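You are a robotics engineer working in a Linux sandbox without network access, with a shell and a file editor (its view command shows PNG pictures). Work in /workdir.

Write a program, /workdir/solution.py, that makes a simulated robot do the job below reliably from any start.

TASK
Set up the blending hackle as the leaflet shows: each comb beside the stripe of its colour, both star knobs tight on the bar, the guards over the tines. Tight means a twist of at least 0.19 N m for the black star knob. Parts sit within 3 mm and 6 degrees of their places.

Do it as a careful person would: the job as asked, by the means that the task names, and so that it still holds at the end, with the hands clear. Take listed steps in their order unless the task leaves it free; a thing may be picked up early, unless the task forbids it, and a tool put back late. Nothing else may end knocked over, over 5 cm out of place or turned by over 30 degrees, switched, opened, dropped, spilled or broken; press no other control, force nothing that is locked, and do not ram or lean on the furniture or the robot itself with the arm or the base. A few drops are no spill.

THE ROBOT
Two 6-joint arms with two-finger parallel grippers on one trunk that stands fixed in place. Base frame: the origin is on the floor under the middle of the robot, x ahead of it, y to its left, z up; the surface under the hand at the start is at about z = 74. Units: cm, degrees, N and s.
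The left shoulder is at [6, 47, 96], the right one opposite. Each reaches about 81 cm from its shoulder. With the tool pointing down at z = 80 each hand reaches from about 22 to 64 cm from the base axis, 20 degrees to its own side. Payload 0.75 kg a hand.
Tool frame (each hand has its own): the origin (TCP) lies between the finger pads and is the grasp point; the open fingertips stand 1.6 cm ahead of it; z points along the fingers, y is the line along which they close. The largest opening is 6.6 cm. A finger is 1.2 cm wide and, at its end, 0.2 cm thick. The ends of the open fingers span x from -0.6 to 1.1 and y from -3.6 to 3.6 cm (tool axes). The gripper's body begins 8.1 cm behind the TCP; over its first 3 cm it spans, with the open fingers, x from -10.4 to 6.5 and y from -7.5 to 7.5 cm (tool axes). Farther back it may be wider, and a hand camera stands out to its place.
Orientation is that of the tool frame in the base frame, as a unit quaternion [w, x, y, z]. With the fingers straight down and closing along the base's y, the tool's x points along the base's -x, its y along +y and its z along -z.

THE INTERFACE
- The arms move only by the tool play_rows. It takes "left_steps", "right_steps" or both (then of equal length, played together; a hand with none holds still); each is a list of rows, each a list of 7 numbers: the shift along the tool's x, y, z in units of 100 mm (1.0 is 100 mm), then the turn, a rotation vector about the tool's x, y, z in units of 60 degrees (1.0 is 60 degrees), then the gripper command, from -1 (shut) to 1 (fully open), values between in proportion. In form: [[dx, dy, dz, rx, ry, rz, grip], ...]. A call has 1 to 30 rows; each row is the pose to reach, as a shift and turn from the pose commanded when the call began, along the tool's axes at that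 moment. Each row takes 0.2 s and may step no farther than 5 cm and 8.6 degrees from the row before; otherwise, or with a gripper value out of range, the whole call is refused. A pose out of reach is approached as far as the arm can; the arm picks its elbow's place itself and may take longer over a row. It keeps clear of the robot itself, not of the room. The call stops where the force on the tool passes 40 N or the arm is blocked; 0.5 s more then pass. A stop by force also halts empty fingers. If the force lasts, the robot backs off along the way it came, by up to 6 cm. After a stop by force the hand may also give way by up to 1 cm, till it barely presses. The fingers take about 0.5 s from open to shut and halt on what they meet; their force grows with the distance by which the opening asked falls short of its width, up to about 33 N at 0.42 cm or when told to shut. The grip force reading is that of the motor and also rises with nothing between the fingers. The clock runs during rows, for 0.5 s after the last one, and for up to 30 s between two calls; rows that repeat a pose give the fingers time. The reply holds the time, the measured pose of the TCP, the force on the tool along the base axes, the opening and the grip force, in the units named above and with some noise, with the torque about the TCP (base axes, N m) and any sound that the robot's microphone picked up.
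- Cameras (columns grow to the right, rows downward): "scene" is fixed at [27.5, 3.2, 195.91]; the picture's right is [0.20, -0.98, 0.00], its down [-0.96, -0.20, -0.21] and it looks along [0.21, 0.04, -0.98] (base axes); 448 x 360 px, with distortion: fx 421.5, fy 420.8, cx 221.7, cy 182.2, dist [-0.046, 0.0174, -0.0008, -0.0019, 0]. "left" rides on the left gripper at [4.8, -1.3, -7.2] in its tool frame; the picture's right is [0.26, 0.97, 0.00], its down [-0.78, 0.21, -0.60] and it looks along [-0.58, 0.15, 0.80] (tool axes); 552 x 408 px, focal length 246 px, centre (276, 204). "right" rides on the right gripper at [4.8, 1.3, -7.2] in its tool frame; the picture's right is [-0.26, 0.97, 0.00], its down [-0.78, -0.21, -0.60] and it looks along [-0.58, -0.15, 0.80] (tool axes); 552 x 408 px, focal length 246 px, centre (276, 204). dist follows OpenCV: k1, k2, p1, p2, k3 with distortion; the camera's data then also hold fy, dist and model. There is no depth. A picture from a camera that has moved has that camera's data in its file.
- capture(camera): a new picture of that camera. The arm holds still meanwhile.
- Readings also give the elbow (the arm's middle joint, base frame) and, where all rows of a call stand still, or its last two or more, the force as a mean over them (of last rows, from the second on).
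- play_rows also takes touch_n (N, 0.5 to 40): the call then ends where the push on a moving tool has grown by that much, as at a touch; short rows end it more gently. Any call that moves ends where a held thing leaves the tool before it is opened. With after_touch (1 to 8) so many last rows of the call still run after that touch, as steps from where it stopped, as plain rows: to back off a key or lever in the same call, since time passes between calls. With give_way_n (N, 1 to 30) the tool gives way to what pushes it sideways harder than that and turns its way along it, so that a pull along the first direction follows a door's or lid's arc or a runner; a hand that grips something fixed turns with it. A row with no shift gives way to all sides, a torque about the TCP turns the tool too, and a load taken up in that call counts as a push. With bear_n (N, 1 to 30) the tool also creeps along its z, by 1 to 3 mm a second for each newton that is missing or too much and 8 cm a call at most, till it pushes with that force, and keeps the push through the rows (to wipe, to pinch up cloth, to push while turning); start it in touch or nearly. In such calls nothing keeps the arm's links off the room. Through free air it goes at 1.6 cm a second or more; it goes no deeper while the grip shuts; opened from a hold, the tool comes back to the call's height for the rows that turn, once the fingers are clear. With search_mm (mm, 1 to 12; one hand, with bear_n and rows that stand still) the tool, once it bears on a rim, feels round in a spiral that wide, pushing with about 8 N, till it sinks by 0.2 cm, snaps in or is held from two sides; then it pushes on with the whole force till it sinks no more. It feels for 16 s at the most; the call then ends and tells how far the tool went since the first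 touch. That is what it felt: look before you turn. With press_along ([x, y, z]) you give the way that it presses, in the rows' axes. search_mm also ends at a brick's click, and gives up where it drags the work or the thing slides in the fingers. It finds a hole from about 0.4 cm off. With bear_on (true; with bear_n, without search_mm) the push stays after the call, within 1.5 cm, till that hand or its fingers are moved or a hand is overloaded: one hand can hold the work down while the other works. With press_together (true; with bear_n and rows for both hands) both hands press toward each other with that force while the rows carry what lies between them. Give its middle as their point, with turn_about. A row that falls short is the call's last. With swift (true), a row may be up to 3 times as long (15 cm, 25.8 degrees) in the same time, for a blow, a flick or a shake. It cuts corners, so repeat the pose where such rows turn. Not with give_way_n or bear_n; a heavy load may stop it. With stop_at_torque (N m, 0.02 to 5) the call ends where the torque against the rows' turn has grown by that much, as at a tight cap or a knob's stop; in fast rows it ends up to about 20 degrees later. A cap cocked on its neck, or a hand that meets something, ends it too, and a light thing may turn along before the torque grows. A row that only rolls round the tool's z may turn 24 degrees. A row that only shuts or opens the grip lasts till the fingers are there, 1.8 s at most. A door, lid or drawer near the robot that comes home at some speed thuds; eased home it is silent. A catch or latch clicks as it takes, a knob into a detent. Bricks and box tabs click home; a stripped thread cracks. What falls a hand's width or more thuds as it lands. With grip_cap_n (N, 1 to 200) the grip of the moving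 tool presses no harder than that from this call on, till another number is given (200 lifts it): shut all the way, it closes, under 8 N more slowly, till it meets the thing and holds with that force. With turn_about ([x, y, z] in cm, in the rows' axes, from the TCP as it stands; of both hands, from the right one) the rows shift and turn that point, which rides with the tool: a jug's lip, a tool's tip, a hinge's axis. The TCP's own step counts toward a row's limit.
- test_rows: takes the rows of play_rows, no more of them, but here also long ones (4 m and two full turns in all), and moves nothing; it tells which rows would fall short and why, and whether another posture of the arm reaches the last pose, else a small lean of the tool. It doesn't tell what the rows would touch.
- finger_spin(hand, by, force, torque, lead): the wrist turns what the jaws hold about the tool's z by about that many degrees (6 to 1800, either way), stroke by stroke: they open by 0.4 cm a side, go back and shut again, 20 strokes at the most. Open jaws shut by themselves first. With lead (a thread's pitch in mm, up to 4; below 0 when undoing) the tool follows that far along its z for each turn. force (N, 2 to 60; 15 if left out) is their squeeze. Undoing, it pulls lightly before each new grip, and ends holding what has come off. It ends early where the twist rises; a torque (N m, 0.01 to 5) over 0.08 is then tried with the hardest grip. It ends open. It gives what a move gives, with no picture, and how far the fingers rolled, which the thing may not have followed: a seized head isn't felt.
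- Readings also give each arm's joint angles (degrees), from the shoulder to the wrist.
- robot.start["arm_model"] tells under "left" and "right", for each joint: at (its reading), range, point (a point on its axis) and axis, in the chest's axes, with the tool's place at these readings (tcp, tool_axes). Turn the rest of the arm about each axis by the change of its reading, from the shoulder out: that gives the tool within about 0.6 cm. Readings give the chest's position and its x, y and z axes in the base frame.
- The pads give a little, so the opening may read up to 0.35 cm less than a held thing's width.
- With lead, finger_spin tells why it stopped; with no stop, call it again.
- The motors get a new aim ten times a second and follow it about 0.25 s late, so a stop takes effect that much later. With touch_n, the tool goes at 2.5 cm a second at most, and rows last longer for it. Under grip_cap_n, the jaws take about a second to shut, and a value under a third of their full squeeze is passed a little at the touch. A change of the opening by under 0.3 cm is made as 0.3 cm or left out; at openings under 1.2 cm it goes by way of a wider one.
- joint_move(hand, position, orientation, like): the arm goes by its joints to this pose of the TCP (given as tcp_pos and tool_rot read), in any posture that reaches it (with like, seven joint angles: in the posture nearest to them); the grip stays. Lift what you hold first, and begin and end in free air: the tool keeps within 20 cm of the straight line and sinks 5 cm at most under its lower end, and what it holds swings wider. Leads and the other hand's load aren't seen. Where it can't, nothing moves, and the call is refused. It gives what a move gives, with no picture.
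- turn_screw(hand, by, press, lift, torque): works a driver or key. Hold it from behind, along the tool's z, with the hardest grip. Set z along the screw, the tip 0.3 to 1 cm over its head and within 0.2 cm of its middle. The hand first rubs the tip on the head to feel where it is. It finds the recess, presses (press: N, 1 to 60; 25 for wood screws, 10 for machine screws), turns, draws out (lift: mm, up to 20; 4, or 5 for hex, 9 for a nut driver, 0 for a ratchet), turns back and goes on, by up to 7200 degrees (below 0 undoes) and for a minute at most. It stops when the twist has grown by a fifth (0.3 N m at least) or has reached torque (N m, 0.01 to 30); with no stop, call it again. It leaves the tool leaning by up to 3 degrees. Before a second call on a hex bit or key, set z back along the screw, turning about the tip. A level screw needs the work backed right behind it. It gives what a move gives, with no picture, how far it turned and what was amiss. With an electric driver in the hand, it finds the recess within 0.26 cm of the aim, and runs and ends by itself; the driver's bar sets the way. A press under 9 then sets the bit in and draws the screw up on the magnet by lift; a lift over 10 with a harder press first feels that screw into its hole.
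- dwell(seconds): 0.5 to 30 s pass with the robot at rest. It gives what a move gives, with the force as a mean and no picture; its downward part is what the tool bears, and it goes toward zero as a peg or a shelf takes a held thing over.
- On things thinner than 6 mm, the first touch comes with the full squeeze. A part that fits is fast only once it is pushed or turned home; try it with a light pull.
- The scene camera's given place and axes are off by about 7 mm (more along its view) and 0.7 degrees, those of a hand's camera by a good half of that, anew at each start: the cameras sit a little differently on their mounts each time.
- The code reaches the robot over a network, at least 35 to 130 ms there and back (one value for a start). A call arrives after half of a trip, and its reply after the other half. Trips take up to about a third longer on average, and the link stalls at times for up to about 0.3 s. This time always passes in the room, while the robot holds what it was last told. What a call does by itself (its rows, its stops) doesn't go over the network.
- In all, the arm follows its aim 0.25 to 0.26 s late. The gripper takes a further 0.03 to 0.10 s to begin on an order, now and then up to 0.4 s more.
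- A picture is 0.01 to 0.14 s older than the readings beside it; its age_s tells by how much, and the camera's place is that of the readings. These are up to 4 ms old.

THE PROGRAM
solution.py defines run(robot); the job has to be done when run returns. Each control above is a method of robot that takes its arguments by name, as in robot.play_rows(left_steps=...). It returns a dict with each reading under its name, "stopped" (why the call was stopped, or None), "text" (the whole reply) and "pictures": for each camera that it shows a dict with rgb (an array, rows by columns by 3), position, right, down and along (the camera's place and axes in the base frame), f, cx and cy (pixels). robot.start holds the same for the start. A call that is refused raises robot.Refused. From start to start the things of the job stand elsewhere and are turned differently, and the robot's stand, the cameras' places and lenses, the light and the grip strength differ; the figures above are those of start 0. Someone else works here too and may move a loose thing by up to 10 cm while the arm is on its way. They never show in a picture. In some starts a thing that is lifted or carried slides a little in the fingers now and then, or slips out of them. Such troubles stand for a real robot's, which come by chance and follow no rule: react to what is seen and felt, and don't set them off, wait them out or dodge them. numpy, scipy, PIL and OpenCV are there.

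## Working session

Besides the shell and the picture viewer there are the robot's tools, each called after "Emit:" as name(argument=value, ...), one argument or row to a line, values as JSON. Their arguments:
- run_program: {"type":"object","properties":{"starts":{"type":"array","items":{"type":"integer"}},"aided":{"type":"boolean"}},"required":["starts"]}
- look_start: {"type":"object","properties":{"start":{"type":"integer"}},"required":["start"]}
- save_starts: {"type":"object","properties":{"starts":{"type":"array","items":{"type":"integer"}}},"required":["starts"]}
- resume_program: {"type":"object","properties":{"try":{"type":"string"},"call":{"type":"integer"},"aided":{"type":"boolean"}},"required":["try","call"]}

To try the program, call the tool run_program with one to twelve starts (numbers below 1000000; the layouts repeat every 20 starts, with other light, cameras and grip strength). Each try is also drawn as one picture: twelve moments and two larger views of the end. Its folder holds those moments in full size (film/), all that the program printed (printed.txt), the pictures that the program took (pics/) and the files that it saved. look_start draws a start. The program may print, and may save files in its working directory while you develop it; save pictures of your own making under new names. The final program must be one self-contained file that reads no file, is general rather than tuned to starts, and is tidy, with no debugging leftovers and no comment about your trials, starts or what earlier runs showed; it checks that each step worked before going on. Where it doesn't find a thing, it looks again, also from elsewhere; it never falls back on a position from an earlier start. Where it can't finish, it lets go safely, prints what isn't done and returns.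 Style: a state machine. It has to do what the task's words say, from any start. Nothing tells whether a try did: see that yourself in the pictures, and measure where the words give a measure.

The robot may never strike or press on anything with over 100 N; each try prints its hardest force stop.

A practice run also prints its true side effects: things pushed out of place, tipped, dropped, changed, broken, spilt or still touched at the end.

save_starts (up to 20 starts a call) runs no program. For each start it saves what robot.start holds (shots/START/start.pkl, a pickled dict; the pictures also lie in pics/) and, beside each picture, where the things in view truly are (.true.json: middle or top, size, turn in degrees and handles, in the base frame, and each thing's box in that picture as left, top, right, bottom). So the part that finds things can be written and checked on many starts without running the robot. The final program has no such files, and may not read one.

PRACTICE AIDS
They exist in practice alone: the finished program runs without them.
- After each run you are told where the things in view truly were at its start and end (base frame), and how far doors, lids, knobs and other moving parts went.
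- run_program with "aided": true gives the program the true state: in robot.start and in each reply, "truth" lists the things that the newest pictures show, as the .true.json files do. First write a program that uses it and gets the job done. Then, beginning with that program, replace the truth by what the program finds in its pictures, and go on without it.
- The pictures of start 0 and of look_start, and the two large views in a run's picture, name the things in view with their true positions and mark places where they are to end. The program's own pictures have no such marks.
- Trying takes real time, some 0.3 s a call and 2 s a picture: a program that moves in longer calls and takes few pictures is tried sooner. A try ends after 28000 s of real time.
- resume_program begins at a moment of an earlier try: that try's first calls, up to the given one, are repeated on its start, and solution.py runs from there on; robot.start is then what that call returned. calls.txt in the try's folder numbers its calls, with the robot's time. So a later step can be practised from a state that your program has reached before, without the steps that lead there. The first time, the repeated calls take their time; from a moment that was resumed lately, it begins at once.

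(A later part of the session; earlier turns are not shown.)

```bash
cd /workdir && cat src/40_parts.py
```

```text
# ------------------------------------------------------------------ the parts

RED_CHANNEL, GREEN_CHANNEL = np.array([1.0, 0, 0]), np.array([0, 1.0, 0])
WARM = np.array([1.0, 0, -1.0])

# The block's frame: origin in the middle of its top, x along it, the blue stripe towards +y.
BLOCK_TOP, BLOCK_LENGTH, BLOCK_WIDTH = 77.6, 29.0, 9.6
POCKET_X, POCKET_Y, POCKET_DEPTH = (-6.75, -2.25, 2.25, 6.75), 1.7, 1.2
STUD_X, STUD_TOP, STRIPE_Y = 12.2, 2.1, 3.76
BLOCK_ROWS = [(0, 0, BLOCK_LENGTH, BLOCK_WIDTH, RED_CHANNEL, 1), (0, STRIPE_Y, 17.56, 0.88, RED_CHANNEL, -1),
              (0, -STRIPE_Y, 17.56, 0.88, GREEN_CHANNEL, -1),
              *[(x, POCKET_Y, 4.1, 1.91, RED_CHANNEL, -1) for x in POCKET_X],
              *[(x, -POCKET_Y, 4.1, 1.91, GREEN_CHANNEL, -1) for x in POCKET_X]]
STRIPES = {"blue": box(17.56, 0.88, -0.01, 0.01, y=STRIPE_Y), "red": box(17.56, 0.88, -0.01, 0.01, y=-STRIPE_Y)}
WOOD = box(BLOCK_LENGTH, BLOCK_WIDTH, -2.65, 0)
TRAY_TOP, TRAY_FLOOR, TRAY_SIZE, TRAY_RIM = 75.3, 74.6, np.array([33.9, 26.0]), 0.52


def block_model(eye):
    sides = outline_rows([WOOD], eye, WARM)
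    return np.vstack([sides[sides[:, 2] < -0.1], *(rectangle_rows(x, y, 0, length, width, colour, eye, sign)
                                                   for x, y, length, width, colour, sign in BLOCK_ROWS)])


def tray_model(eye):
    (length, width), rim = TRAY_SIZE, TRAY_RIM
    outer = outline_rows([box(length, width, TABLE - TRAY_TOP, 0)], eye, WARM)
    rows = [outer]
    for axis, side in itertools.product((0, 1), (1, -1)):
        inward, half = -side * np.eye(3)[axis], np.r_[TRAY_SIZE / 2 - rim, 0]
        middle, along = -inward * half, np.eye(3)[1 - axis] * half
        middle[2] = TRAY_FLOOR - TRAY_TOP if inward @ (eye - middle) > 0 else 0
        rows.append(edge_rows(middle - along, middle + along, inward, WARM, eye))
    return np.vstack(rows)


def search_block(views):
    plan = Plan((16, -36), (78, 32), 0.4)
    top = [(0, 0, BLOCK_LENGTH, BLOCK_WIDTH, 1.0), (0, STRIPE_Y, 18, 0.9, -1), (0, -STRIPE_Y, 18, 0.9, -1)]
    around = [(0, 0, BLOCK_LENGTH + 6, BLOCK_WIDTH + 6, 1.0), (0, 0, BLOCK_LENGTH, BLOCK_WIDTH, -1.0)]
    layers = [(plan.layer(views, "wood", BLOCK_TOP), top), (plan.layer(views, "table", BLOCK_TOP), around),
              (plan.layer(views, "blue", BLOCK_TOP), [(0, STRIPE_Y, 18, 0.9, 4)]),
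              (plan.layer(views, "red", BLOCK_TOP), [(0, -STRIPE_Y, 18, 0.9, 4)])]
    return [flat(x, y, BLOCK_TOP, yaw) for _, x, y, yaw in plan.search(layers, np.arange(-180, 180, 4), 3)]


def with_blue_left(view, block):
    """The block's pose, turned round if its bluer stripe lies on the wrong side."""
    warmth = []
    for y in (STRIPE_Y, -STRIPE_Y):
        points = apply(block, np.linspace((-8, y, 0), (8, y, 0), 33))
        colours = view.sample(view.rgb, view.project(points))[view.shows(points)] + 8
        warmth.append(np.log(colours[:, 0] / colours[:, 2]).mean() if len(colours) else 0.4)
    return block if warmth[0] < warmth[1] else block @ turn(z=180)


def search_tray(views, side):
    plan = Plan((15, side * 35 - 35), (85, side * 35 + 35), 0.4)
    length, width = TRAY_SIZE
    rim = [(0, 0, length + 0.6, width + 0.6, 2), (0, 0, length - 1.8, width - 1.8, -2)]
    inner = [(0, 0, length - 2, width - 2, 1), (0, 0, length - 7, width - 7, -1)]
    outer = [(0, 0, length + 6, width + 6, 1), (0, 0, length + 1, width + 1, -1)]
    layers = [(plan.layer(views, shade, TRAY_TOP), shape) for shade, shape in
              (("wood", rim), ("grey", inner), ("table", outer))]
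    score, x, y, yaw = plan.search(layers, np.arange(-24, 25, 2))[0]
    return score, flat(x, y, TRAY_TOP, yaw)


# A comb's frame: origin between the tines where the fingertips take it, x along the row of tines.
COMB_GRIP, COMB_HEIGHT = 6.7, 9.2
COMB_COLOURS = {"blue": np.array([0.5, -1.5, 1.0]), "red": np.array([0.8, -1.6, 0.8])}
COMB_CORE = [box(3.76, 1.56, 0.12 - COMB_GRIP, 1.1 - COMB_GRIP), box(3.76, 0.66, 1.09 - COMB_GRIP, 3.1 - COMB_GRIP)]
COMB_SUNK = [box(3.8, 1.6, 1.1 - COMB_GRIP, 1.15 - COMB_GRIP), box(3.82, 0.62, 1.14 - COMB_GRIP, 3.2 - COMB_GRIP)]
COMB_BODIES = [box(4.05, 0.95, 1.2 - COMB_GRIP, 3.25 - COMB_GRIP), box(4.05, 1.85, -COMB_GRIP, 1.25 - COMB_GRIP),
               box(3.7, 0.32, 3.25 - COMB_GRIP, COMB_HEIGHT - COMB_GRIP)]


def comb_model(colour, core=COMB_CORE):
    def model(eye):
        rows = outline_rows(core, eye, COMB_COLOURS[colour], rounding=0.12, spacing=0.007)
        enter, leave = COMB_BODIES[2].pierce(eye, rows[:, :3])
        return rows[enter > leave]
    return model


def comb_search(colour):
    def search(views, low, high):
        plan = Plan(low, high, 0.2)
        layer = plan.layer(views, colour, TRAY_FLOOR + 0.3, TRAY_FLOOR + 1.4, TRAY_FLOOR + 2.5, unseen=-1)
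        shape = [(0, 0, 4, 0.9, 1.0), (0, 0, 4.8, 2.2, -0.15)]
        return [flat(x, y, TRAY_FLOOR + COMB_GRIP, yaw)
                for score, x, y, yaw in plan.search([(layer, shape)], np.arange(0, 180, 10), 6, (3, 2)) if score > -0.3]
    return search


# The frames of the bar, a guard and a knob: origin in the middle of the top, x along the part or through a lobe.
BAR_LENGTH, BAR_WIDTH, BAR_HEIGHT = 27.2, 2.3, 1.2
GUARD_LENGTH, GUARD_WIDTH, GUARD_HEIGHT = 19.2, 1.6, 2.6
KNOB_RADIUS, KNOB_HEIGHT = 1.343, 1.8
BAR_BODIES, BAR_CORE = [box(BAR_LENGTH, BAR_WIDTH, -BAR_HEIGHT, 0)], [box(27.14, 2.24, -1.15, 0)]
GUARD_BODIES = [box(GUARD_LENGTH, GUARD_WIDTH, -GUARD_HEIGHT, 0)]
KNOB_BODIES = [Convex(np.vstack([ring(KNOB_RADIUS, z, 6, phase) for z in (-1.09, -0.08) for phase in (6.2, -6.2)]
                                + [ring(1.23, 0, 12, 15)])), prism(0.68, -KNOB_HEIGHT, -1.08, 12)]


def bar_model(eye):
    holes = [circle_rows(x, 0.39, GREY, eye, False) for x in (STUD_X, -STUD_X)]
    return np.vstack([outline_rows(BAR_CORE, eye, GREY, False), crease_rows(BAR_CORE, eye, GREY), *holes])


def guard_model(eye):
    return np.vstack([outline_rows(GUARD_BODIES, eye, GREY, False), crease_rows(GUARD_BODIES, eye, GREY)])


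def knob_model(eye):
    rows = [outline_rows(KNOB_BODIES, eye, -GREY, spacing=0.007)]
    if unit(eye)[2] > 0.2:
        rows.append(circle_rows(0, 0.338, -GREY, eye))
    return np.vstack(rows)


def disc(radius):
    return cv2.getStructuringElement(cv2.MORPH_ELLIPSE, (2 * int(radius) + 1,) * 2)


def search_bar(views, low, high):
    plan = Plan(low, high, 0.3)
    light, wood, table = (plan.layer(views, shade, TABLE + 2) for shade in ("light", "wood", "table"))
    ridge = np.sqrt(cv2.morphologyEx(light, cv2.MORPH_TOPHAT, disc(2.4 / plan.cell))) - np.maximum(wood, table) / 2
    strip = [(0, 0, BAR_LENGTH, BAR_WIDTH, 1.3), (0, 0, BAR_LENGTH + 4, BAR_WIDTH + 1.5, -0.3)]
    return [flat(x, y, TABLE + 2, yaw) for _, x, y, yaw in plan.search([(ridge, strip)], np.arange(0, 180, 3), 5)]


def search_guards(views, low, high):
    plan = Plan(low, high, 0.25)
    wood = plan.layer(views, "wood", TRAY_TOP + 0.6, TRAY_TOP + 1.5, unseen=-1)
    light = plan.layer(views, "light", TRAY_TOP + 2, unseen=-1)
    ridge = np.sqrt(cv2.morphologyEx(light, cv2.MORPH_TOPHAT, disc(2 / plan.cell))) + 0.3 * wood
    strip = [(0, 0, GUARD_LENGTH, GUARD_WIDTH, 2), (0, 0, GUARD_LENGTH + 3, GUARD_WIDTH + 1.8, -0.8)]
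    return [flat(x, y, TRAY_TOP + GUARD_HEIGHT, yaw)
            for _, x, y, yaw in plan.search([(ridge, strip)], np.arange(0, 180, 3), 6, (9, 2))]


def search_knobs(views, low, high):
    """Spots from which it gets lighter in all directions."""
    plan, spots = Plan(low, high, 0.2), 0
    for view in views:
        light = np.log(cv2.GaussianBlur(plan.layer([view], "light", TRAY_FLOOR + 1.3), (0, 0), 1) + 1.4)
        light[plan.layer([view], "free", TRAY_FLOOR + 1.3) < 0.5] = np.nan
        rises = [np.subtract(*(ndimage.shift(light, radius * way, order=0, cval=np.nan) for radius in (1.9, 0.9)))
                 for way in ring(1 / plan.cell, 0, 12)[:, :2]]
        near = 1 / (1 + (np.linalg.norm(plan.grid - view.eye[:2], axis=2) / 30) ** 4)
        spots = spots + near * np.maximum(np.clip(np.nan_to_num(rises) / 0.2, -1, 1).mean(0), 0) ** 3
    return [flat(x, y, TRAY_FLOOR + KNOB_HEIGHT, 0)
            for score, x, y, _ in plan.search([(spots, [(0, 0, 0.6, 0.6, 1)])], [0], 4) if score > 0.35]


def search_border(views, low, high, axis):
    """Where the table begins, going along a base axis."""
    plan = Plan(low, high, 0.25)
    table = np.sum([np.clip(plan.layer([view], "table", TABLE), -0.3, 1) for view in views], (0, 2 - axis))
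    rise = np.convolve(table, np.repeat([1, -1], 8), "same")
    return low[axis] + plan.cell * (7.5 + rise[8:-8].argmax())


def level(pose):
    return flat(*pose[:3, 3], yaw_of(pose))


def toppled(pose):
    return tilt_of(pose) > 25


class Kind:
    """A sort of thing: its shape, how it is found and fitted in pictures, and how the fingers take it.

    variants are other first guesses for a fit; width is what the shut fingers read on it, depth how far
    under its origin their tips go, and play how much it shifts in them as they shut."""

    symmetry = 180  # the turn about its upright that leaves it the same
    turns = (0, 180)  # the turns about its upright from which the fingers take it
    falls = ()  # the turns that take it from upright to the ways in which it lies once it has toppled

    def __init__(self, name, colour, bodies, model, search=None, variants=(), width=0.0, depth=0.0, play=()):
        self.name, self.colour, self.bodies, self.model, self.search = name, colour, bodies, model, search
        self.variants, self.width, self.depth, self.play = [np.eye(4), *variants], width, depth, play
        self.seated_model = model
        self.skin = np.vstack([np.linspace(a, b, int(np.linalg.norm(b - a) / 0.7) + 2)
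                               for body in bodies for a, b, _, _ in body.edges])
        self.size, self.height = np.ptp(self.skin, axis=0), -self.skin[:, 2].min()
        self.middle = bodies[0].corners.mean(0)
        self.opening = width + 1.4

    def fills(self, width):
        """Whether shut fingers that read this width may have it between them."""
        return max(self.width - 0.35, 0.05) < width < self.width + 0.35

    def bottom(self, pose):
        return apply(pose, self.skin)[:, 2].min()

    def lying(self, pose, fall):
        """Its pose on the same spot of the same ground, turned from upright by the fall."""
        result = shift(*apply(pose, self.middle)) @ fall @ shift(*-self.middle)
        return shift(z=self.bottom(pose) - self.bottom(result)) @ result

    def grasps(self, lean, x=0.0):
        """Tool poses in the thing's frame."""
        return [turn(z=angle) @ hand_pose((x, 0, -self.depth), 0, lean) for angle in self.turns]

    def righting_grasps(self, pose):
        """For a toppled thing: tool poses in its frame that close along the axis about which it fell."""
        upward, tilt = np.degrees(np.arctan2(pose[2, 1], pose[2, 0])), tilt_of(pose)
        return [shift(*self.middle) @ turn(z=upward) @ turn(y=tilt - lean) @ hand_pose((0, 0, -0.4), heading)
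                for heading, most in ((0, LEANS[1]), (180, -LEANS[0])) for lean in np.linspace(0, min(most, tilt), 5)]

    def squared(self, hold):
        """A pose in the tool's frame after the flat pads have shut on the thing and set it straight."""
        tips = TIPS[:3, 3]
        pinched = apply(inverse(hold), tips) * [1, 0, 1] if self.symmetry == 180 else self.middle
        up = unit(hold[:3, 2] * [1, 0, 1])
        along = unit(np.cross(hold[:3, 1] * (1 if self.symmetry < 180 else [0, 1, 0]), up))
        result = frame(np.c_[along, np.cross(up, along), up], apply(hold, pinched) * [1, 0, 1])
        return result @ shift(*-pinched)

    def tint(self, view, pose, screens=()):
        """From -1 to 1: how well the picture has this kind's colour where the pose puts it."""
        inside = view.cover([(pose, self.bodies[:1])]) & (view.shade("free") > 0) & ~view.cover(screens)
        return view.shade(self.colour)[inside].mean() if inside.any() else -0.5

    def fit(self, view, guess, reaches, screens=(), variants=None):
        """Fits a loose thing of this kind near the guess. Edges round another colour don't count."""
        sigma = [1.5, 1.5, 0.7, 3, 3, min(20, 120 / self.size[0])]
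        guesses = [guess @ variant for variant in self.variants[:variants]]
        fit = best_fit([view], self.model, guesses, sigma, reaches, screens, 0.9)
        if self.tint(view, fit.pose, screens) < -0.7:
            fit.share = 0.0
        return fit

    def fit_seated(self, view, place, screens):
        return fit_pose([view], self.seated_model, place, [0.05, 0.05, 0.05, 0.3, 0.3, 0.5], (3, 2, 1.5), screens)


class KnobKind(Kind):
    symmetry, turns = 60, range(0, 360, 15)
    falls = [turn(z=bearing) @ turn(y=tilt) @ turn(z=bearing) for tilt in (47, 90) for bearing in range(0, 360, 30)]
    falls += [turn(y=180)]

    def fit_seated(self, view, place, screens):
        """It may be turned any way, and be anywhere on its thread."""
        guesses = [place @ shift(z=z) @ turn(z=angle) for z in (0, 0.4, -0.4) for angle in (0, 20, 40)]
        return best_fit([view], self.model, guesses, [0.1, 0.1, 0.2, 1, 1, 20], NEAR, screens, 0.75)


class GuardKind(Kind):
    def fit_seated(self, view, place, screens):
        """Its slot has play, so it may sit shifted or rolled. Its long edges are easily mistaken for others."""
        guesses = [place @ shift(z=-GUARD_HEIGHT) @ turn(x=roll) @ shift(z=GUARD_HEIGHT) for roll in (0, 6, -6)]
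        fit = best_fit([view], self.model, guesses, [0.3, 0.2, 0.05, 5, 0.3, 0.7], NEAR, screens, 0.95)
        fit.share *= fit.share > 0.8 and within(place @ shift(*self.middle), fit.pose @ shift(*self.middle), 0.25, 4.5)
        return fit


class CombKind(Kind):
    def __init__(self, colour):
        super().__init__(colour + " comb", colour, COMB_BODIES, comb_model(colour), comb_search(colour),
                         (turn(z=25), turn(z=-25)), 0.17, 0.0, (0.12, 0.07, 0.12, 0.7, 1.5, 1))
        self.seated_model = comb_model(colour, COMB_SUNK)

    def fit_seated(self, view, place, screens):
        """An empty pocket has much the same edges, so the colour counts too."""
        fit = super().fit_seated(view, place, screens)
        fit.share *= self.tint(view, fit.pose, screens) > -0.4
        return fit


BLOCK = Kind("block", "wood", [box(BLOCK_LENGTH, BLOCK_WIDTH, TABLE - BLOCK_TOP, -0.02)], block_model)
TRAY = Kind("tray", "grey", [box(*TRAY_SIZE, TABLE - TRAY_TOP, 0)], tray_model)
BLUE_COMB, RED_COMB = CombKind("blue"), CombKind("red")
LENGTHWISE = [shift(x) for x in (0.8, -0.8, 2.2, -2.2)]
BAR = Kind("bar", "grey", BAR_BODIES, bar_model, search_bar, LENGTHWISE, 2.26, 0.75, (0.3, 0.5, 0.5, 2, 3, 3))
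GUARD = GuardKind("guard", "wood", GUARD_BODIES, guard_model, search_guards, LENGTHWISE, 1.5, 1.1,
                  (0.3, 0.05, 0.3, 0.5, 3, 1.5))
KNOB = KnobKind("knob", "black", KNOB_BODIES, knob_model, search_knobs,
                [turn(z=20), turn(z=40), *(turn(z=72 * k) @ shift(x=0.8) for k in range(5))], 2.5, 0.75,
                (0.3, 0.3, 0.15, 3, 3, 15))

# Where the parts belong, in the block's frame and in the leaflet's order.
TINE_TOP, GUARD_ROOF = COMB_HEIGHT - POCKET_DEPTH, 0.7
SEATS = {BLUE_COMB: [shift(x, POCKET_Y, COMB_GRIP - POCKET_DEPTH) for x in POCKET_X],
         RED_COMB: [shift(x, -POCKET_Y, COMB_GRIP - POCKET_DEPTH) for x in POCKET_X],
         BAR: [shift(z=BAR_HEIGHT)],
         KNOB: [shift(x, 0, BAR_HEIGHT + KNOB_HEIGHT) for x in (STUD_X, -STUD_X)],
         GUARD: [shift(0, y, TINE_TOP + GUARD_ROOF) for y in (POCKET_Y, -POCKET_Y)]}


class Part:
    """A part with its pose: in the base frame while it is loose, in the block's frame once it is fitted."""

    def __init__(self, kind, pose):
        self.kind, self.pose = kind, pose
```

```bash
cd /workdir && cat src/50_room.py; cat dev/g.py; cat dev/sum.sh dev/lg.sh; ls runs | tail -30
```

```text
# ------------------------------------------------------------------ what is where

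WORK_DEPTH = 35.0  # things are put no farther than this behind the table's edge
STAND = np.linspace((20, -70, 83.5), (20, 70, 83.5), 141)  # the front edge of the robot's own stand, with a margin
GROUND = Plan((10, -80), (90, 70), 0.25)
LOOKOUTS = [((29, 35, 106), 0, 10), ((42, 52, 104), -90, 0), ((42, 35, 104), -90, 0), ((38, 17, 104), -90, 5)]


def lookout(arm, number, survey=0):
    """Where a hand looks from; each further survey does so from somewhere else."""
    point, heading, lean = LOOKOUTS[number]
    swing = np.sin(2.0 * survey)
    point = np.add(point, [4 * swing, 3 * np.sin(3.7 * survey), -3 * abs(swing)])
    return hand_pose(point * [1, arm.side, 1], (heading + 12 * swing) * arm.side, lean)


class Room:
    """The table and the things on it, as the hand cameras have shown them."""

    def __init__(self, robot):
        self.arms = self.left, self.right = Arm(robot, "left"), Arm(robot, "right")
        self.calibration = Calibration(self.arms)
        self.edge = self.wall = None  # the table's front edge, and its right end
        self.block = self.bare = None
        self.surveys = 0
        self.trays, self.loose, self.fitted = {}, [], []

    @property
    def front(self):
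        """Where the table begins to be of use: at its edge, or clear of the robot's stand."""
        return max(self.edge, STAND[0, 0] + 3.5)

    def things(self, but=()):
        """Pose and kind of all that rests on the table, leaving out the given parts and kinds."""
        found = [(pose, TRAY, None) for pose in self.trays.values()] + [(p.pose, p.kind, p) for p in self.loose]
        if self.block is not None:
            found += [(self.block, BLOCK, None)] + [(self.block @ p.pose, p.kind, p) for p in self.fitted]
        return [(pose, kind) for pose, kind, part in found if kind not in but and (part is None or part not in but)]

    def screens(self, but=()):
        held = [(arm.pose @ arm.hold, arm.part.kind) for arm in self.arms if arm.part and arm.part not in but]
        return [(pose, kind.bodies) for pose, kind in self.things([TRAY, *but]) + held]

    def obstacles(self, but=()):
        return np.vstack([STAND, *(apply(pose, kind.skin) for pose, kind in self.things(but))])

    def open_ground(self, but=(), bare=False):
        """A function that tells how far level points, given as complex numbers, lie from the things.

        With bare, all that was not seen to be the table's bare top counts as a thing too."""
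        free = self.bare.copy() if bare else np.ones_like(self.bare)
        for pose, kind in self.things(but):
            GROUND.paint(free, apply(pose, kind.skin), 0)
        gaps = GROUND.cell * np.subtract(*(cv2.distanceTransform(mask, cv2.DIST_L2, 5) for mask in (free, 1 - free)))
        return lambda points: gaps[GROUND.cells(points.real, points.imag)]

    def free_spots(self, kind, wish):
        """Poses in which a part can stand free on the table; the roomiest and nearest to the wish first."""
        steps, half = np.arange(-30.0, 31.0), (kind.size[0] - kind.size[1]) / 2
        offsets, gap, spots = np.add.outer(steps, 1j * steps).ravel(), self.open_ground(bare=True), {}
        centres = complex(*wish[:2, 3]) + offsets
        for yaw in yaw_of(wish) + np.array([0, 8, -8, 16, -16]):
            spine = np.linspace(-half, half, 2 + int(2 * half)) * np.exp(1j * np.radians(yaw))
            room = gap(centres[:, None] + spine).min(1) - kind.size[1] / 2
            costs = np.abs(offsets) + 0.15 * abs(yaw - yaw_of(wish)) + 6 * np.maximum(2.0 - room, 0)
            for k in np.flatnonzero((room >= 0.4) & (centres.real > STAND[0, 0] + 8)):
                cell = np.round(offsets[k] / 2.5)
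                spots[cell] = min(spots.get(cell, (np.inf,)), (costs[k], centres[k].real, centres[k].imag, yaw))
        return [flat(x, y, TABLE + kind.height, yaw) for _, x, y, yaw in sorted(spots.values())]

    def see_block(self, view):
        """Finds the block in the view. Gives its pose as this view has it, or None."""
        screens, fit = self.screens([BLOCK]), None
        if self.block is not None:
            fit = fit_pose([view], block_model, self.block, [1, 1, 0.5, 2, 2, 3], NEAR, screens)
            if fit.share < 0.75:
                fit = fit_pose([view], block_model, self.block, [2, 2, 1, 3, 3, 5], (16, *WIDE), screens)
        searched = fit is None or fit.share < 0.7
        if searched:
            fit = best_fit([view], block_model, search_block([view]), [3, 3, 1.5, 4, 4, 8], WIDE)
            fit = fit_pose([view], block_model, with_blue_left(view, fit.pose), [1, 1, 1, 3, 3, 3], NEAR, screens)
        if fit.share < 0.7 or fit.count < (40 if searched else 12):
            return None
        if "block" not in self.calibration.marks:
            self.calibration.add("block", flat(*fit.pose[:2, 3], BLOCK_TOP, yaw_of(fit.pose)))
        self.calibration.loosen("block", 0.03, 0.07)
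        seen = self.calibration.update("block", view, fit)
        self.block = self.calibration.place("block")
        return fit_pose([view], block_model, seen, [0.5, 0.5, 0.2, 0.2, 0.2, 1], (2, 1.5),
                        self.screens([BLOCK]), self.block).pose

    def see_tray(self, view, side):
        name, sigma, fit = f"tray {side}", [3, 3, 1.5, 3, 3, 5], None
        if side in self.trays:
            fit = fit_pose([view], tray_model, self.trays[side], sigma, WIDE)
        if fit is None or fit.share < 0.6:
            fit = fit_pose([view], tray_model, search_tray([view], side)[1], sigma, WIDE)
        if fit.share > 0.6 and fit.count > 40:
            if side not in self.trays:
                self.calibration.add(name, flat(*fit.pose[:2, 3], TRAY_TOP, yaw_of(fit.pose)))
            self.calibration.update(name, view, fit)
            self.trays[side] = self.calibration.place(name)

    def look_round(self):
        """Looks over the whole table from both sides, finds the block and the trays anew and gives the views."""
        views = []
        for number in range(len(LOOKOUTS)):
            last = number == len(LOOKOUTS) - 1
            for arms in ([[arm] for arm in self.arms] if last else [self.arms]):
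                drive({arm: arm.route([lookout(arm, number, self.surveys)], straight=False) for arm in arms})
                for arm in arms:
                    views.append(arm.view())
                    if number == 0 and self.edge is None:
                        arm.balance(views[-1])
                    if not last:
                        self.see_tray(views[-1], arm.side)
                    if number > 0:
                        self.see_block(views[-1])
                    if last:
                        arm.go(lookout(arm, number - 1), straight=False)
        self.surveys += 1
        if self.block is None:
            raise Trouble("the block is not to be seen")
        self.trays = {side: self.calibration.place(f"tray {side}") for side in self.trays}
        for view in views:
            view.move_to(view.arm.pose_at(view.angles) @ view.arm.mount)
        self.edge = self.edge or search_border(views, (12, -45), (48, 45), 0)
        self.wall = self.wall or search_border(views, (self.edge + 2, -82), (self.edge + 36, -54), 1)
        return views

    def take_stock(self, views):
        """Finds the bare ground and the loose parts in the views."""
        known, self.loose = self.loose, []
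        for view in views:
            view.hide(self.screens())
        self.bare = (GROUND.layer(views, "table", TABLE, unseen=-1) > -0.3).astype(np.uint8)
        GROUND.paint(self.bare, apply(self.block, box(BLOCK_LENGTH + 4, BLOCK_WIDTH + 4, 0, 1).corners), 1)
        self.bare = cv2.morphologyEx(self.bare, cv2.MORPH_CLOSE, disc(1 / GROUND.cell))
        self.bare[GROUND.grid[..., 0] < self.edge + 0.5] = 0
        for kind in (BLUE_COMB, RED_COMB, BAR, GUARD, KNOB):
            parts = self.spot(kind, views, [part.pose for part in known if part.kind is kind])
            self.loose += parts
            for view in views:
                view.hide([(part.pose, kind.bodies) for part in parts])

    def spot(self, kind, views, hints=()):
        """The loose parts of a kind that these views show. They are also looked for where the hints put them."""
        fits, wanted = [], len(self.empty_seats(kind))
        for guess in [*hints, *kind.search(views, (self.edge + 0.5, -66), (self.edge + 46, 58))] if wanted else ():
            points = apply(guess, kind.model(np.array([0.0, 10.0, 30.0]))[:, :3])
            ranked = sorted(views, key=lambda v: -v.shows(points).mean() / np.linalg.norm(v.eye - guess[:3, 3]))
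            fits.append(max((kind.fit(view, guess, NEAR) for view in ranked[:3]), key=Fit.worth))
        parts = []
        for fit in sorted(fits, key=Fit.worth, reverse=True):
            middle = apply(fit.pose, [kind.skin.mean(0)])
            if fit.share > 0.55 and fit.count > 12 and not any(
                    body.distance(apply(inverse(part.pose), middle))[0] < 0.8 for part in parts for body in kind.bodies):
                parts.append(Part(kind, fit.pose if kind.falls and toppled(fit.pose) else level(fit.pose)))
        return parts[:wanted]

    def sitter(self, kind, seat):
        return next((part for part in self.fitted if part.kind is kind and apart(seat, part.pose) < 1), None)

    def empty_seats(self, kind):
        return [seat for seat in SEATS[kind] if not self.sitter(kind, seat)]
"""from g import * : the present sources and the dev tools"""
import sys; sys.path.insert(0,'/workdir/dev')
from play import *; from tools import *
g=fresh(); globals().update({k:v for k,v in g.items() if k not in('print','run') and not k.startswith('__')})
def runs(pat): return sorted((d.split('/')[-1] for p in pat.split(',') for d in glob.glob('/workdir/runs/'+p)),key=lambda d:(d[:3],int(d.split('start')[1])))
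def D(v,items,scale=2,crop=None,gamma=.8): return draw(g,v,items,scale=scale,crop=crop,gamma=gamma)
GREEN,REDC,CYAN=(0,255,0),(255,0,0),(0,255,255)
def rep_iter(run):
    f=open(f'/workdir/runs/{run}/replies.pkl','rb'); n=-1
    while True:
        try: k,kw,rep=pickle.load(f)
        except Exception: break
        if isinstance(rep,str): continue
        n+=1; yield n,k,kw,rep
#!/bin/bash
# sum.sh 'glob' [from state regex] : the main events of runs
for d in /workdir/runs/$1; do echo "#### $(basename $d)"; grep -E "^===|!!!|STOP|SOUND|EXC|Error|TIGHT " $d/log.txt | grep -v "CHOOSE\|stop_at_torque" | sed 's/  */ /g; s/\[ /[/g; s/ t[0-9]* real.*//; s/=== /|/; s/|COMB #/c/; s/|TOW #/t/' | cut -c1-110 | head -${2:-60} | tr '\n' ' ' | sed 's/|CALIBRATE #0 |SURVEY #0 //'; echo; done
#!/bin/bash
# lg.sh run from to : log lines between two call numbers
awk -v a=$2 -v b=$3 '{ if (match($0,/#[0-9]+/)) n=substr($0,RSTART+1,RLENGTH-1)+0; if (n>=a && n<=b) print }' /workdir/runs/$1/log.txt | sed 's/  */ /g; s/\[ /[/g; s/ \]/]/g' | cut -c1-${4:-170}
023_start10
023_start11
023_start13
023_start2
023_start3
023_start4
023_start6
023_start7
023_start8
024_start0
024_start10
024_start11
024_start13
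024_start2
024_start3
024_start4
024_start6
024_start7
025_start100
025_start102
025_start103
025_start104
025_start111
025_start112
025_start113
025_start114
025_start115
025_start116
025_start117
025_start118
```

```bash
cd /workdir; cat dev/play.py | head -80; cat dev/tools.py | head -70
```

```text
"""replays a recorded run through the present dev build; gives its globals"""
import sys; sys.path.insert(0,'/workdir/dev')
import tools, glob, numpy as np, re, pickle
def fresh(log='/workdir/tmp/log.txt', pre=''):
    g={'LOGNAME':log}
    for f in sorted(glob.glob('/workdir/src/[0-9]*.py')): exec(compile(open(f).read(),f,'exec'),g)
    exec(pre,g); exec(compile(open('/workdir/dev/hooks.py').read(),'hooks','exec'),g); return g
def replay(run,upto=None,pre='',g=None):
    g=g or fresh(pre=pre)
    try: g['run'](tools.Replay(run,upto))
    except tools.EndOfReplay as e: print('end of replay',e)
    return g
def states(run):
    f=open(f'/workdir/runs/{run}/states.pkl','rb'); out=[]
    while True:
        try: out.append(pickle.load(f))
        except EOFError: return out
def survey_views(g,run,k=0):
    """a job after the k-th survey of a run, and that survey's views (screens not yet added)"""
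    S=states(run); i=[n for n,s in enumerate(S) if s[1]=='SURVEY'][k]; R=tools.replies(run)
    class Rb: start=R[0][2]; Refused=Exception
    j=g['Job'](Rb); after=S[i+1] if i+1<len(S) else None
    g['_restore'](j,after[2]); V=[]; n=0
    for name,kw,rep in R[1:]:
        if isinstance(rep,str): continue
        n+=1
        if n>after[0]: break
        if 'left_tcp_pos' in rep:
            for a in j.arms: a.read(rep)
        if n>S[i][0]:
            for c,p in rep.get('pictures',{}).items():
                a=getattr(j,c); v=g['_view'](a,p); v.n=n; V.append(v)
    j.loose=[]; return j,V

import functools, zlib
@functools.lru_cache(1)
def _replies(run): return [r for r in tools.replies(run) if not isinstance(r[2],str)]
def index(run):
    f=open(f'/workdir/runs/{run}/views.pkl','rb'); out=[]
    while True:
        try: out.append(pickle.load(f))
        except EOFError: return out
def moments(g,run,test):
    """job, view and locals at each picture of a run for which test(n, callers) holds"""
    R=_replies(run); first=index(run)[0][0]; off=0 if first<5 else states(run)[0][0]
    for n,hand,chain,loc,z in index(run):
        if not test(n,chain): continue
        class Rb: start=R[0][2]; Refused=Exception
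        j=g['Job'](Rb); parts=g['_restore'](j,pickle.loads(zlib.decompress(z))); a=getattr(j,hand)
        v=g['_view'](a,R[n-off][2]['pictures'][hand]); v.n=n; v.chain=chain
        yield j,v,{**loc,'part':parts.get(loc.get('part'))}
def job_at(g,run,n):
    """the job as it stood when the state at call n began"""
    R=tools.replies(run)[:1] if False else None
    f=open(f'/workdir/runs/{run}/replies.pkl','rb'); st=pickle.load(f)[2]
    class Rb: start=st; Refused=Exception
    j=g['Job'](Rb); f=open(f'/workdir/runs/{run}/states.pkl','rb')
    while True:
        s=pickle.load(f)
        if s[0]>=n: break
    g['_restore'](j,s[2]); return j
import sys, glob, pickle, json
sys.path.insert(0,'/workdir/dev')
import numpy as np
np.set_printoptions(linewidth=200,suppress=True,precision=2)
def load(g, upto=99):
    for f in sorted(glob.glob('/workdir/src/[0-9]*.py')):
        if int(f.split('/')[-1][:2])<=upto: exec(compile(open(f).read(),f,'exec'),g)
def draw(g, view, items, scale=2, crop=None, rot=True, gamma=1.0):
    """items: (pose, rows or model, colour)"""
    cv2=g['cv2']
    im=cv2.resize((255*(np.clip(view.rgb,0,255)/255)**gamma).astype('u1'),None,fx=scale,fy=scale,interpolation=cv2.INTER_CUBIC)
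    allp=[]
    for it in items:
        pose,model,col=it[:3]; screens=it[3] if len(it)>3 else ()
        rows=model(g['apply'](g['inverse'](pose),view.eye)) if callable(model) else np.array(model,float)
        P=g['apply'](pose,rows[:,:3])
        if callable(model): P=P[view.shows(P,screens)]
        px=view.project(P); allp.append(px)
        for u in (px+.5)*scale-.5:
            if abs(u).max()<5000: cv2.circle(im,(int(u[0]*16),int(u[1]*16)),int(16*(1 if scale<4 else 1.5)),col,-1,cv2.LINE_AA,4)
    if crop is not None:
        if np.isscalar(crop):
            c=np.vstack(allp).mean(0) if len(np.vstack(allp)) else view.centre; crop=(c[0],c[1],crop,crop)
        w,h=int(crop[2]*scale),int(crop[3]*scale)
        im=cv2.getRectSubPix(im,(w,h),(float(round(crop[0]*scale)),float(round(crop[1]*scale))))
    return im[::-1,::-1].copy() if rot else im
def sheet(ims,cols,out='/workdir/tmp/a.png',labels=None):
    import cv2
    h=max(i.shape[0] for i in ims); w=max(i.shape[1] for i in ims)
    W=np.zeros(((len(ims)+cols-1)//cols*h,cols*w,3),'u1')
    for k,i in enumerate(ims):
        i=np.ascontiguousarray(i)
        if labels: cv2.putText(i,str(labels[k]),(3,14),0,.5,(255,255,0),1,cv2.LINE_AA)
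        W[k//cols*h:k//cols*h+i.shape[0],k%cols*w:k%cols*w+i.shape[1]]=i
    cv2.imwrite(out,W[...,::-1])
def replies(run):
    f=open(f'/workdir/runs/{run}/replies.pkl','rb'); out=[]
    while True:
        try: out.append(pickle.load(f))
        except (EOFError,pickle.UnpicklingError): return out
class EndOfReplay(Exception): pass
class Replay:
    replay=True
    class Refused(Exception): pass
    def __init__(s,run,upto=None): s.log=replies(run)[:upto and upto+1]; s.start=s.log[0][2]; s.i=0
    def __getattr__(s,k):
        def call(**kw):
            s.i+=1
            if s.i>=len(s.log) or s.log[s.i][0]!=k: raise EndOfReplay(s.i,k)
            if isinstance(s.log[s.i][2],str): raise s.Refused(s.log[s.i][2])
            return s.log[s.i][2]
        return call
def truth(s):
    T={}
    for f in glob.glob(f'/workdir/shots/{s%20}/pics/*.true.json'):
        for t in json.load(open(f))['things']: T[(t['name'],tuple(t['centre']))]=t
    return list(T.values())
def pics(g,run):
    """all views of a recorded run, with finger-calibrated but otherwise raw arms"""
    r=Replay(run); arms={h:g['Arm'](r,h) for h in('left','right')}; out=[]
    for h,a in arms.items(): a.find_fingers(r.start['pictures'][h])
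    for n,(k,kw,rep) in enumerate(r.log):
        if isinstance(rep,str): continue
        if 'left_tcp_pos' in rep:
            for a in arms.values(): a.read(rep)
        for c,p in rep.get('pictures',{}).items():
            if c in arms: v=arms[c].view(p); v.n=n; v.width=arms[c].width; out.append(v)
    return arms,out
def oldpics(g,run):
    """views from a run's pics folder (open fingers assumed)"""
```

```bash
cd /workdir && cat src/20_vision.py
```

```text
# ------------------------------------------------------------------ pictures and edge fitting

GREY = np.array([0.3, 0.5, 0.2])
WIDE, NEAR = (12, 9, 6, 4, 3, 2, 1.5), (6, 4, 3, 2, 1.5)  # how far, in pixels, the rounds of a fit look for edges


class View:
    """A picture without distortion, its camera's pose and the bodies that may hide things in it."""

    def __init__(self, picture, pose, gains=1.0):
        self.f, self.centre = picture["f"], np.array([picture["cx"], picture["cy"]])
        rgb = np.ascontiguousarray(picture["rgb"])
        if picture.get("dist") is not None:
            lens, ideal = (np.array([[self.f, 0, self.centre[0]], [0, fy, self.centre[1]], [0, 0, 1]])
                           for fy in (picture.get("fy", self.f), self.f))
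            rgb = cv2.undistort(rgb, lens, np.array(picture["dist"], float), None, ideal)
        self.rgb = np.minimum(rgb * gains, 255 * np.min(gains)).astype(np.float32)
        self.size = np.array(rgb.shape[1::-1])
        self.pose = pose
        self.screens = []
        self.shades = {}

    @property
    def eye(self):
        return self.pose[:3, 3]

    def move_to(self, pose):
        change = pose @ inverse(self.pose)
        self.pose, self.screens = pose, [(change @ place, bodies) for place, bodies in self.screens]

    def hide(self, screens):
        self.screens, self.shades = self.screens + screens, {}

    def project(self, points):
        local = apply(inverse(self.pose), points)
        depth = local[..., 2:]
        return np.where(depth > 0.3, self.f * local[..., :2] / np.maximum(depth, 0.3) + self.centre, -1e4)

    def rays(self, pixels):
        pixels = (np.asarray(pixels, float) - self.centre) / self.f
        return np.concatenate([pixels, np.ones_like(pixels[..., :1])], -1) @ self.pose[:3, :3].T

    def on_level(self, pixels, z):
        rays = self.rays(pixels)
        return self.eye + rays * (z - self.eye[2]) / np.minimum(rays[..., 2:], -1e-3)

    def inside(self, pixels, border=3):
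        return ((pixels >= border) & (pixels <= self.size - 1 - border)).all(-1)

    def sample(self, image, pixels):
        maps = pixels.astype(np.float32).reshape(len(pixels), -1, 2)
        values = cv2.remap(image, maps, None, cv2.INTER_LINEAR, borderMode=cv2.BORDER_REPLICATE)
        return values.reshape(pixels.shape[:-1] + image.shape[2:])

    def shows(self, points, screens=()):
        """Which points lie in the picture with no known body before them."""
        shown = self.inside(self.project(points))
        for pose, bodies in [*self.screens, *screens]:
            back = inverse(pose)
            eye, local = apply(back, self.eye), apply(back, points)
            for body in bodies:
                enter, leave = body.pierce(eye, local)
                shown &= ~((enter < leave) & (enter < 0.995) & (leave > 0))
        return shown

    def veil(self, screens):
        """A screen that hides all that is seen against these bodies: they are shrunk towards the eye."""
        return np.eye(4), [Convex(self.eye + (apply(pose, body.corners + 0.12 * np.sign(body.corners - body.corners.mean(0)))
                                              - self.eye) / 10) for pose, bodies in screens for body in bodies]

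    def cover(self, screens):
        """A mask of the pixels that these bodies cover."""
        mask = np.zeros(self.rgb.shape[:2], np.uint8)
        for pose, bodies in screens:
            for body in bodies:
                pixels = self.project(apply(pose, body.corners))
                pixels = pixels[pixels[:, 0] > -1e4]
                if len(pixels) > 2:
                    hull = cv2.convexHull((pixels * 4).round().astype(np.int32))
                    cv2.fillConvexPoly(mask, hull, 1, shift=2)
        return mask > 0

    def shade(self, name):
        """A map from -1 to 1 of how well each pixel has the named colour."""
        if not self.shades:
            logs = np.log(cv2.GaussianBlur(self.rgb, (0, 0), 0.7) + 8)
            warm, green = logs[..., 0] - logs[..., 2], logs[..., 1] - (logs[..., 0] + logs[..., 2]) / 2
            light = np.exp(logs @ GREY.astype(np.float32))
            red = ramp(green, -0.13, -0.27) * ramp(warm, 0.25, 0.45)
            plain = ramp(np.abs(warm), 0.26, 0.14)
            table = plain * ramp(green, 0.035, 0.065)
            self.shades = {"red": red, "blue": ramp(warm, -0.15, -0.4), "wood": ramp(warm, 0.2, 0.38) * (1 - red),
                           "table": table, "grey": plain - table, "black": ramp(light, 135, 95) * plain,
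                           "light": ramp(light, 40, 280), "free": ~self.cover(self.screens)}
        return 2 * self.shades[name].astype(np.float32) - 1


def ramp(values, none, full):
    return np.clip((values - none) / (full - none), 0, 1)


class Plan:
    """A level grid over the table on which pictures are laid out and shapes are looked for."""

    def __init__(self, low, high, cell):
        self.cell = cell
        self.grid = np.stack(np.meshgrid(*(np.arange(a, b, cell) for a, b in zip(low, high)), indexing="ij"), -1)

    def cells(self, x, y):
        return tuple(np.clip((values - low) / self.cell + 0.5, 0, count - 1).astype(int)
                     for values, low, count in zip((x, y), self.grid[0, 0], self.grid.shape))

    def paint(self, layer, points, value):
        """Fills the points' hull, as seen from above."""
        rows, columns = self.cells(points[:, 0], points[:, 1])
        cv2.fillConvexPoly(layer, cv2.convexHull(np.c_[columns, rows].astype(np.int32)), value)

    def layer(self, views, shade, *levels, unseen=0.0):
        """How well the upright column over each cell has the shade, mainly by the nearest views that show it."""
        total, weights = 1e-9 * unseen, 1e-9
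        for view in views:
            values = []
            for z in levels:
                points = np.dstack([self.grid, np.full(self.grid.shape[:2], z)])
                pixels = view.project(points)
                known = view.inside(pixels, 1) & (view.sample(view.shade("free"), pixels) > 0)
                values.append(np.where(known, view.sample(view.shade(shade), pixels), np.nan))
            weight = np.isfinite(values).mean(0) ** 2 * (30 / np.linalg.norm(points - view.eye, axis=2)) ** 5
            total, weights = total + weight * np.nan_to_num(np.fmin.reduce(values)), weights + weight
        return (total / weights).astype(np.float32)

    def search(self, layers, yaws, count=1, gaps=(2.5, 2.5)):
        """The best places (score, x, y, yaw) of a shape: for each layer, rectangles (x, y, length, width, weight).

        They lie at least the gaps apart, along the shape or across it."""
        reach = max(np.hypot(abs(x) + length / 2, abs(y) + width / 2)
                    for _, shape in layers for x, y, length, width, _ in shape)
        steps = np.arange(-int(reach / self.cell) - 1, int(reach / self.cell) + 2) * self.cell
        spots = np.stack(np.meshgrid(steps, steps, indexing="ij"), -1)
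        scores = []
        for yaw in yaws:
            u, v = np.moveaxis(spots @ turn(z=yaw)[:2, :2], -1, 0)
            kernels = [sum(weight * ramp(length / 2 - np.abs(u - x), -self.cell / 2, self.cell / 2)
                           * ramp(width / 2 - np.abs(v - y), -self.cell / 2, self.cell / 2)
                           for x, y, length, width, weight in shape) for _, shape in layers]
            scores.append(sum(cv2.filter2D(layer, -1, kernel, borderType=cv2.BORDER_CONSTANT)
                              for (layer, _), kernel in zip(layers, kernels)) / np.abs(kernels).sum())
        best, which, found = np.max(scores, 0), np.argmax(scores, 0), []
        for _ in range(count):
            cell = np.unravel_index(best.argmax(), best.shape)
            found.append((best[cell], *self.grid[cell], yaws[which[cell]]))
            best[(np.abs((self.grid - self.grid[cell]) @ turn(z=found[-1][3])[:2, :2]) < gaps).all(2)] = -9
        return found


def edge_rows(a, b, outward, colour, eye, signed=True, spacing=0.013):
    """Samples along an edge, evenly spaced as the eye sees it: point, tangent, outward way, colour weights, sign flag.

    The weighted colour falls in the outward way, or, without a sign, just changes."""
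    tangent = unit(np.subtract(b, a, dtype=float))
    margin = min(0.12, np.linalg.norm(np.subtract(b, a)) / 4)
    a, b = a + margin * tangent, b - margin * tangent
    near, far = np.linalg.norm(a - eye), np.linalg.norm(b - eye)
    count = int(np.clip(np.linalg.norm((a - eye) / near - (b - eye) / far) / spacing, 1, 60) + 0.5)
    even = (np.arange(count) + 0.5) / count
    along = even * near / (even * near + (1 - even) * far)
    return np.c_[a + along[:, None] * (b - a), np.tile(np.r_[tangent, outward, colour, signed], (count, 1))]


def rectangle_rows(x, y, z, length, width, colour, eye, sign=1.0):
    corners = np.array([[1, 1, 0], [-1, 1, 0], [-1, -1, 0], [1, -1, 0]]) * [length / 2, width / 2, 0]
    return np.vstack([edge_rows(a + [x, y, z], b + [x, y, z], sign * unit(a + b), colour, eye)
                      for a, b in zip(corners, np.roll(corners, -1, 0))])


def circle_rows(x, radius, colour, eye, signed=True):
    """Samples round a level circle."""
    count = int(np.clip(600 * radius / np.linalg.norm(eye - [x, 0, 0]), 4, 24))
    outward = ring(1.0, 0.0, count)
    return np.c_[outward * radius + [x, 0, 0], np.cross([0, 0, 1], outward), outward,
                 np.tile(np.r_[colour, signed], (count, 1))]


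def outline_rows(bodies, eye, colour, signed=True, rounding=0.0, spacing=0.013):
    """Samples along the silhouette of a union of convex bodies with rounded edges."""
    found = [np.zeros((0, 13))]
    for body in bodies:
        for a, b, first, second in body.edges:
            if (first @ (eye - a) > 0) == (second @ (eye - a) > 0):
                continue
            outward = unit(np.cross(b - a, a - eye))
            outward *= np.sign(outward @ (first + second))
            rows = edge_rows(a, b, outward, colour, eye, signed, spacing)
            for other in bodies:
                if other is not body:
                    enter, leave = other.pierce(eye, rows[:, :3] + 0.03 * outward)
                    rows = rows[enter > leave]
            rows[:, :3] += rounding * outward
            found.append(rows)
    return np.vstack(found)


def crease_rows(bodies, eye, colour, signed=False):
    """Samples along the visible edges between two visible faces; the upper face is the inner side."""
    found = [np.zeros((0, 13))]
    for body in bodies:
        for a, b, first, second in body.edges:
            if min(first @ unit(eye - a), second @ unit(eye - a)) < 0.12:
                continue
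            outward = (second - first) * (1 if first[2] > second[2] else -1)
            rows = edge_rows(a, b, unit(outward), colour, eye, signed)
            for other in bodies:
                if other is not body:
                    enter, leave = other.pierce(eye, rows[:, :3] + 0.02 * (first + second))
                    rows = rows[(enter > leave) | (enter > 1)]
            found.append(rows)
    return np.vstack(found)


def match_edges(view, pose, rows, reach, contrast):
    """For each sample: its pixel, its normal in the picture, how far along that the edge lies, and if one does."""
    points = apply(pose, rows[:, :3])
    pixels = view.project(points)
    tangent = unit(view.project(points + 0.01 * rows[:, 3:6] @ pose[:3, :3].T) - pixels)
    normal = tangent[:, ::-1] * [-1, 1]
    outward = view.project(points + 0.01 * rows[:, 6:9] @ pose[:3, :3].T) - pixels
    normal *= np.where((outward * normal).sum(1) < 0, -1, 1)[:, None]
    steps = np.arange(-reach - 1.0, reach + 1.01, 0.5)
    line = pixels[:, None] + steps[:, None] * normal[:, None]
    colours = sum(view.sample(view.rgb, line + side * tangent[:, None]) for side in (-1, 0, 1)) / 3
    fall = colours[:, :-2] - colours[:, 2:]
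    slope = np.where(rows[:, 12:] > 0, (fall * rows[:, None, 9:12]).sum(2), 0.6 * np.linalg.norm(fall, axis=2))
    middle, steps = slope[:, 1:-1], steps[2:-2]
    peaks = (middle >= slope[:, :-2]) & (middle > slope[:, 2:]) & (middle > contrast)
    score = peaks * np.sqrt(np.abs(middle)) * np.exp(-0.5 * (steps / (0.7 * reach + 0.5)) ** 2)
    best, each = score.argmax(1), np.arange(len(rows))
    before, peak, after = (slope[each, best + k] for k in range(3))
    offset = steps[best] + 0.25 * (before - after) / np.minimum(before - 2 * peak + after, -1e-6)
    return pixels, normal, offset, peaks[each, best]


class Fit:
    """A fitted pose, how many edge samples agree with it, how many were expected, and its covariance."""

    def __init__(self, pose, count, expected, covariance):
        self.pose, self.count, self.expected, self.covariance = pose, count, expected, covariance
        self.share = count / max(expected, 1)

    def worth(self):
        return self.count * self.share ** 2


def fit_pose(views, model, pose, sigma, reaches=NEAR, screens=(), prior=None, contrast=5.0):
    """Moves the pose till the model's edges lie on those of the views.

    model(eye) gives the edge samples; sigma tells how far the pose may stray from the prior, in its own axes."""
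    prior = pose if prior is None else prior
    stiffness = 1 / np.asarray(sigma, float) ** 2
    for reach in reaches:
        slopes, offsets, expected = [np.zeros((0, 6))], [np.zeros(0)], 0
        for view in views:
            rows = model(apply(inverse(pose), view.eye))
            rows = rows[view.shows(apply(pose, rows[:, :3]), screens)]
            if len(rows) == 0:
                continue
            pixels, normal, offset, found = match_edges(view, pose, rows, reach, contrast)
            change = [view.project(apply(moved(pose, 1e-3 * step), rows[:, :3])) - pixels for step in np.eye(6)]
            slopes.append(np.einsum("knd,nd->nk", 1e3 * np.array(change), normal)[found])
            offsets.append(offset[found])
            expected += len(rows)
        slopes, offsets = np.vstack(slopes), np.concatenate(offsets)
        step, strayed = np.zeros(6), difference(prior, pose)
        for scale in np.geomspace(reach, max(reach / 5, 0.35), 5):
            weight = 2 / (1 + ((offsets - slopes @ step) / scale) ** 2) ** 2 / max(scale, 1.0) ** 2
            information = slopes.T @ (slopes * weight[:, None]) + np.diag(stiffness)
            step = np.linalg.solve(information, slopes.T @ (weight * offsets) - stiffness * strayed)
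        pose = moved(pose, step)
    count = int((np.abs(offsets - slopes @ step) < 0.8).sum())
    return Fit(pose, count, expected, np.linalg.inv(information))


def best_fit(views, model, guesses, sigma, reaches, screens=(), enough=0.85):
    """The best of the fits from several first guesses."""
    fits = []
    for guess in guesses:
        fits.append(fit_pose(views, model, guess, sigma, reaches, screens))
        if fits[-1].share > enough and fits[-1].count > 15:
            break
    return max(fits, key=Fit.worth)
```

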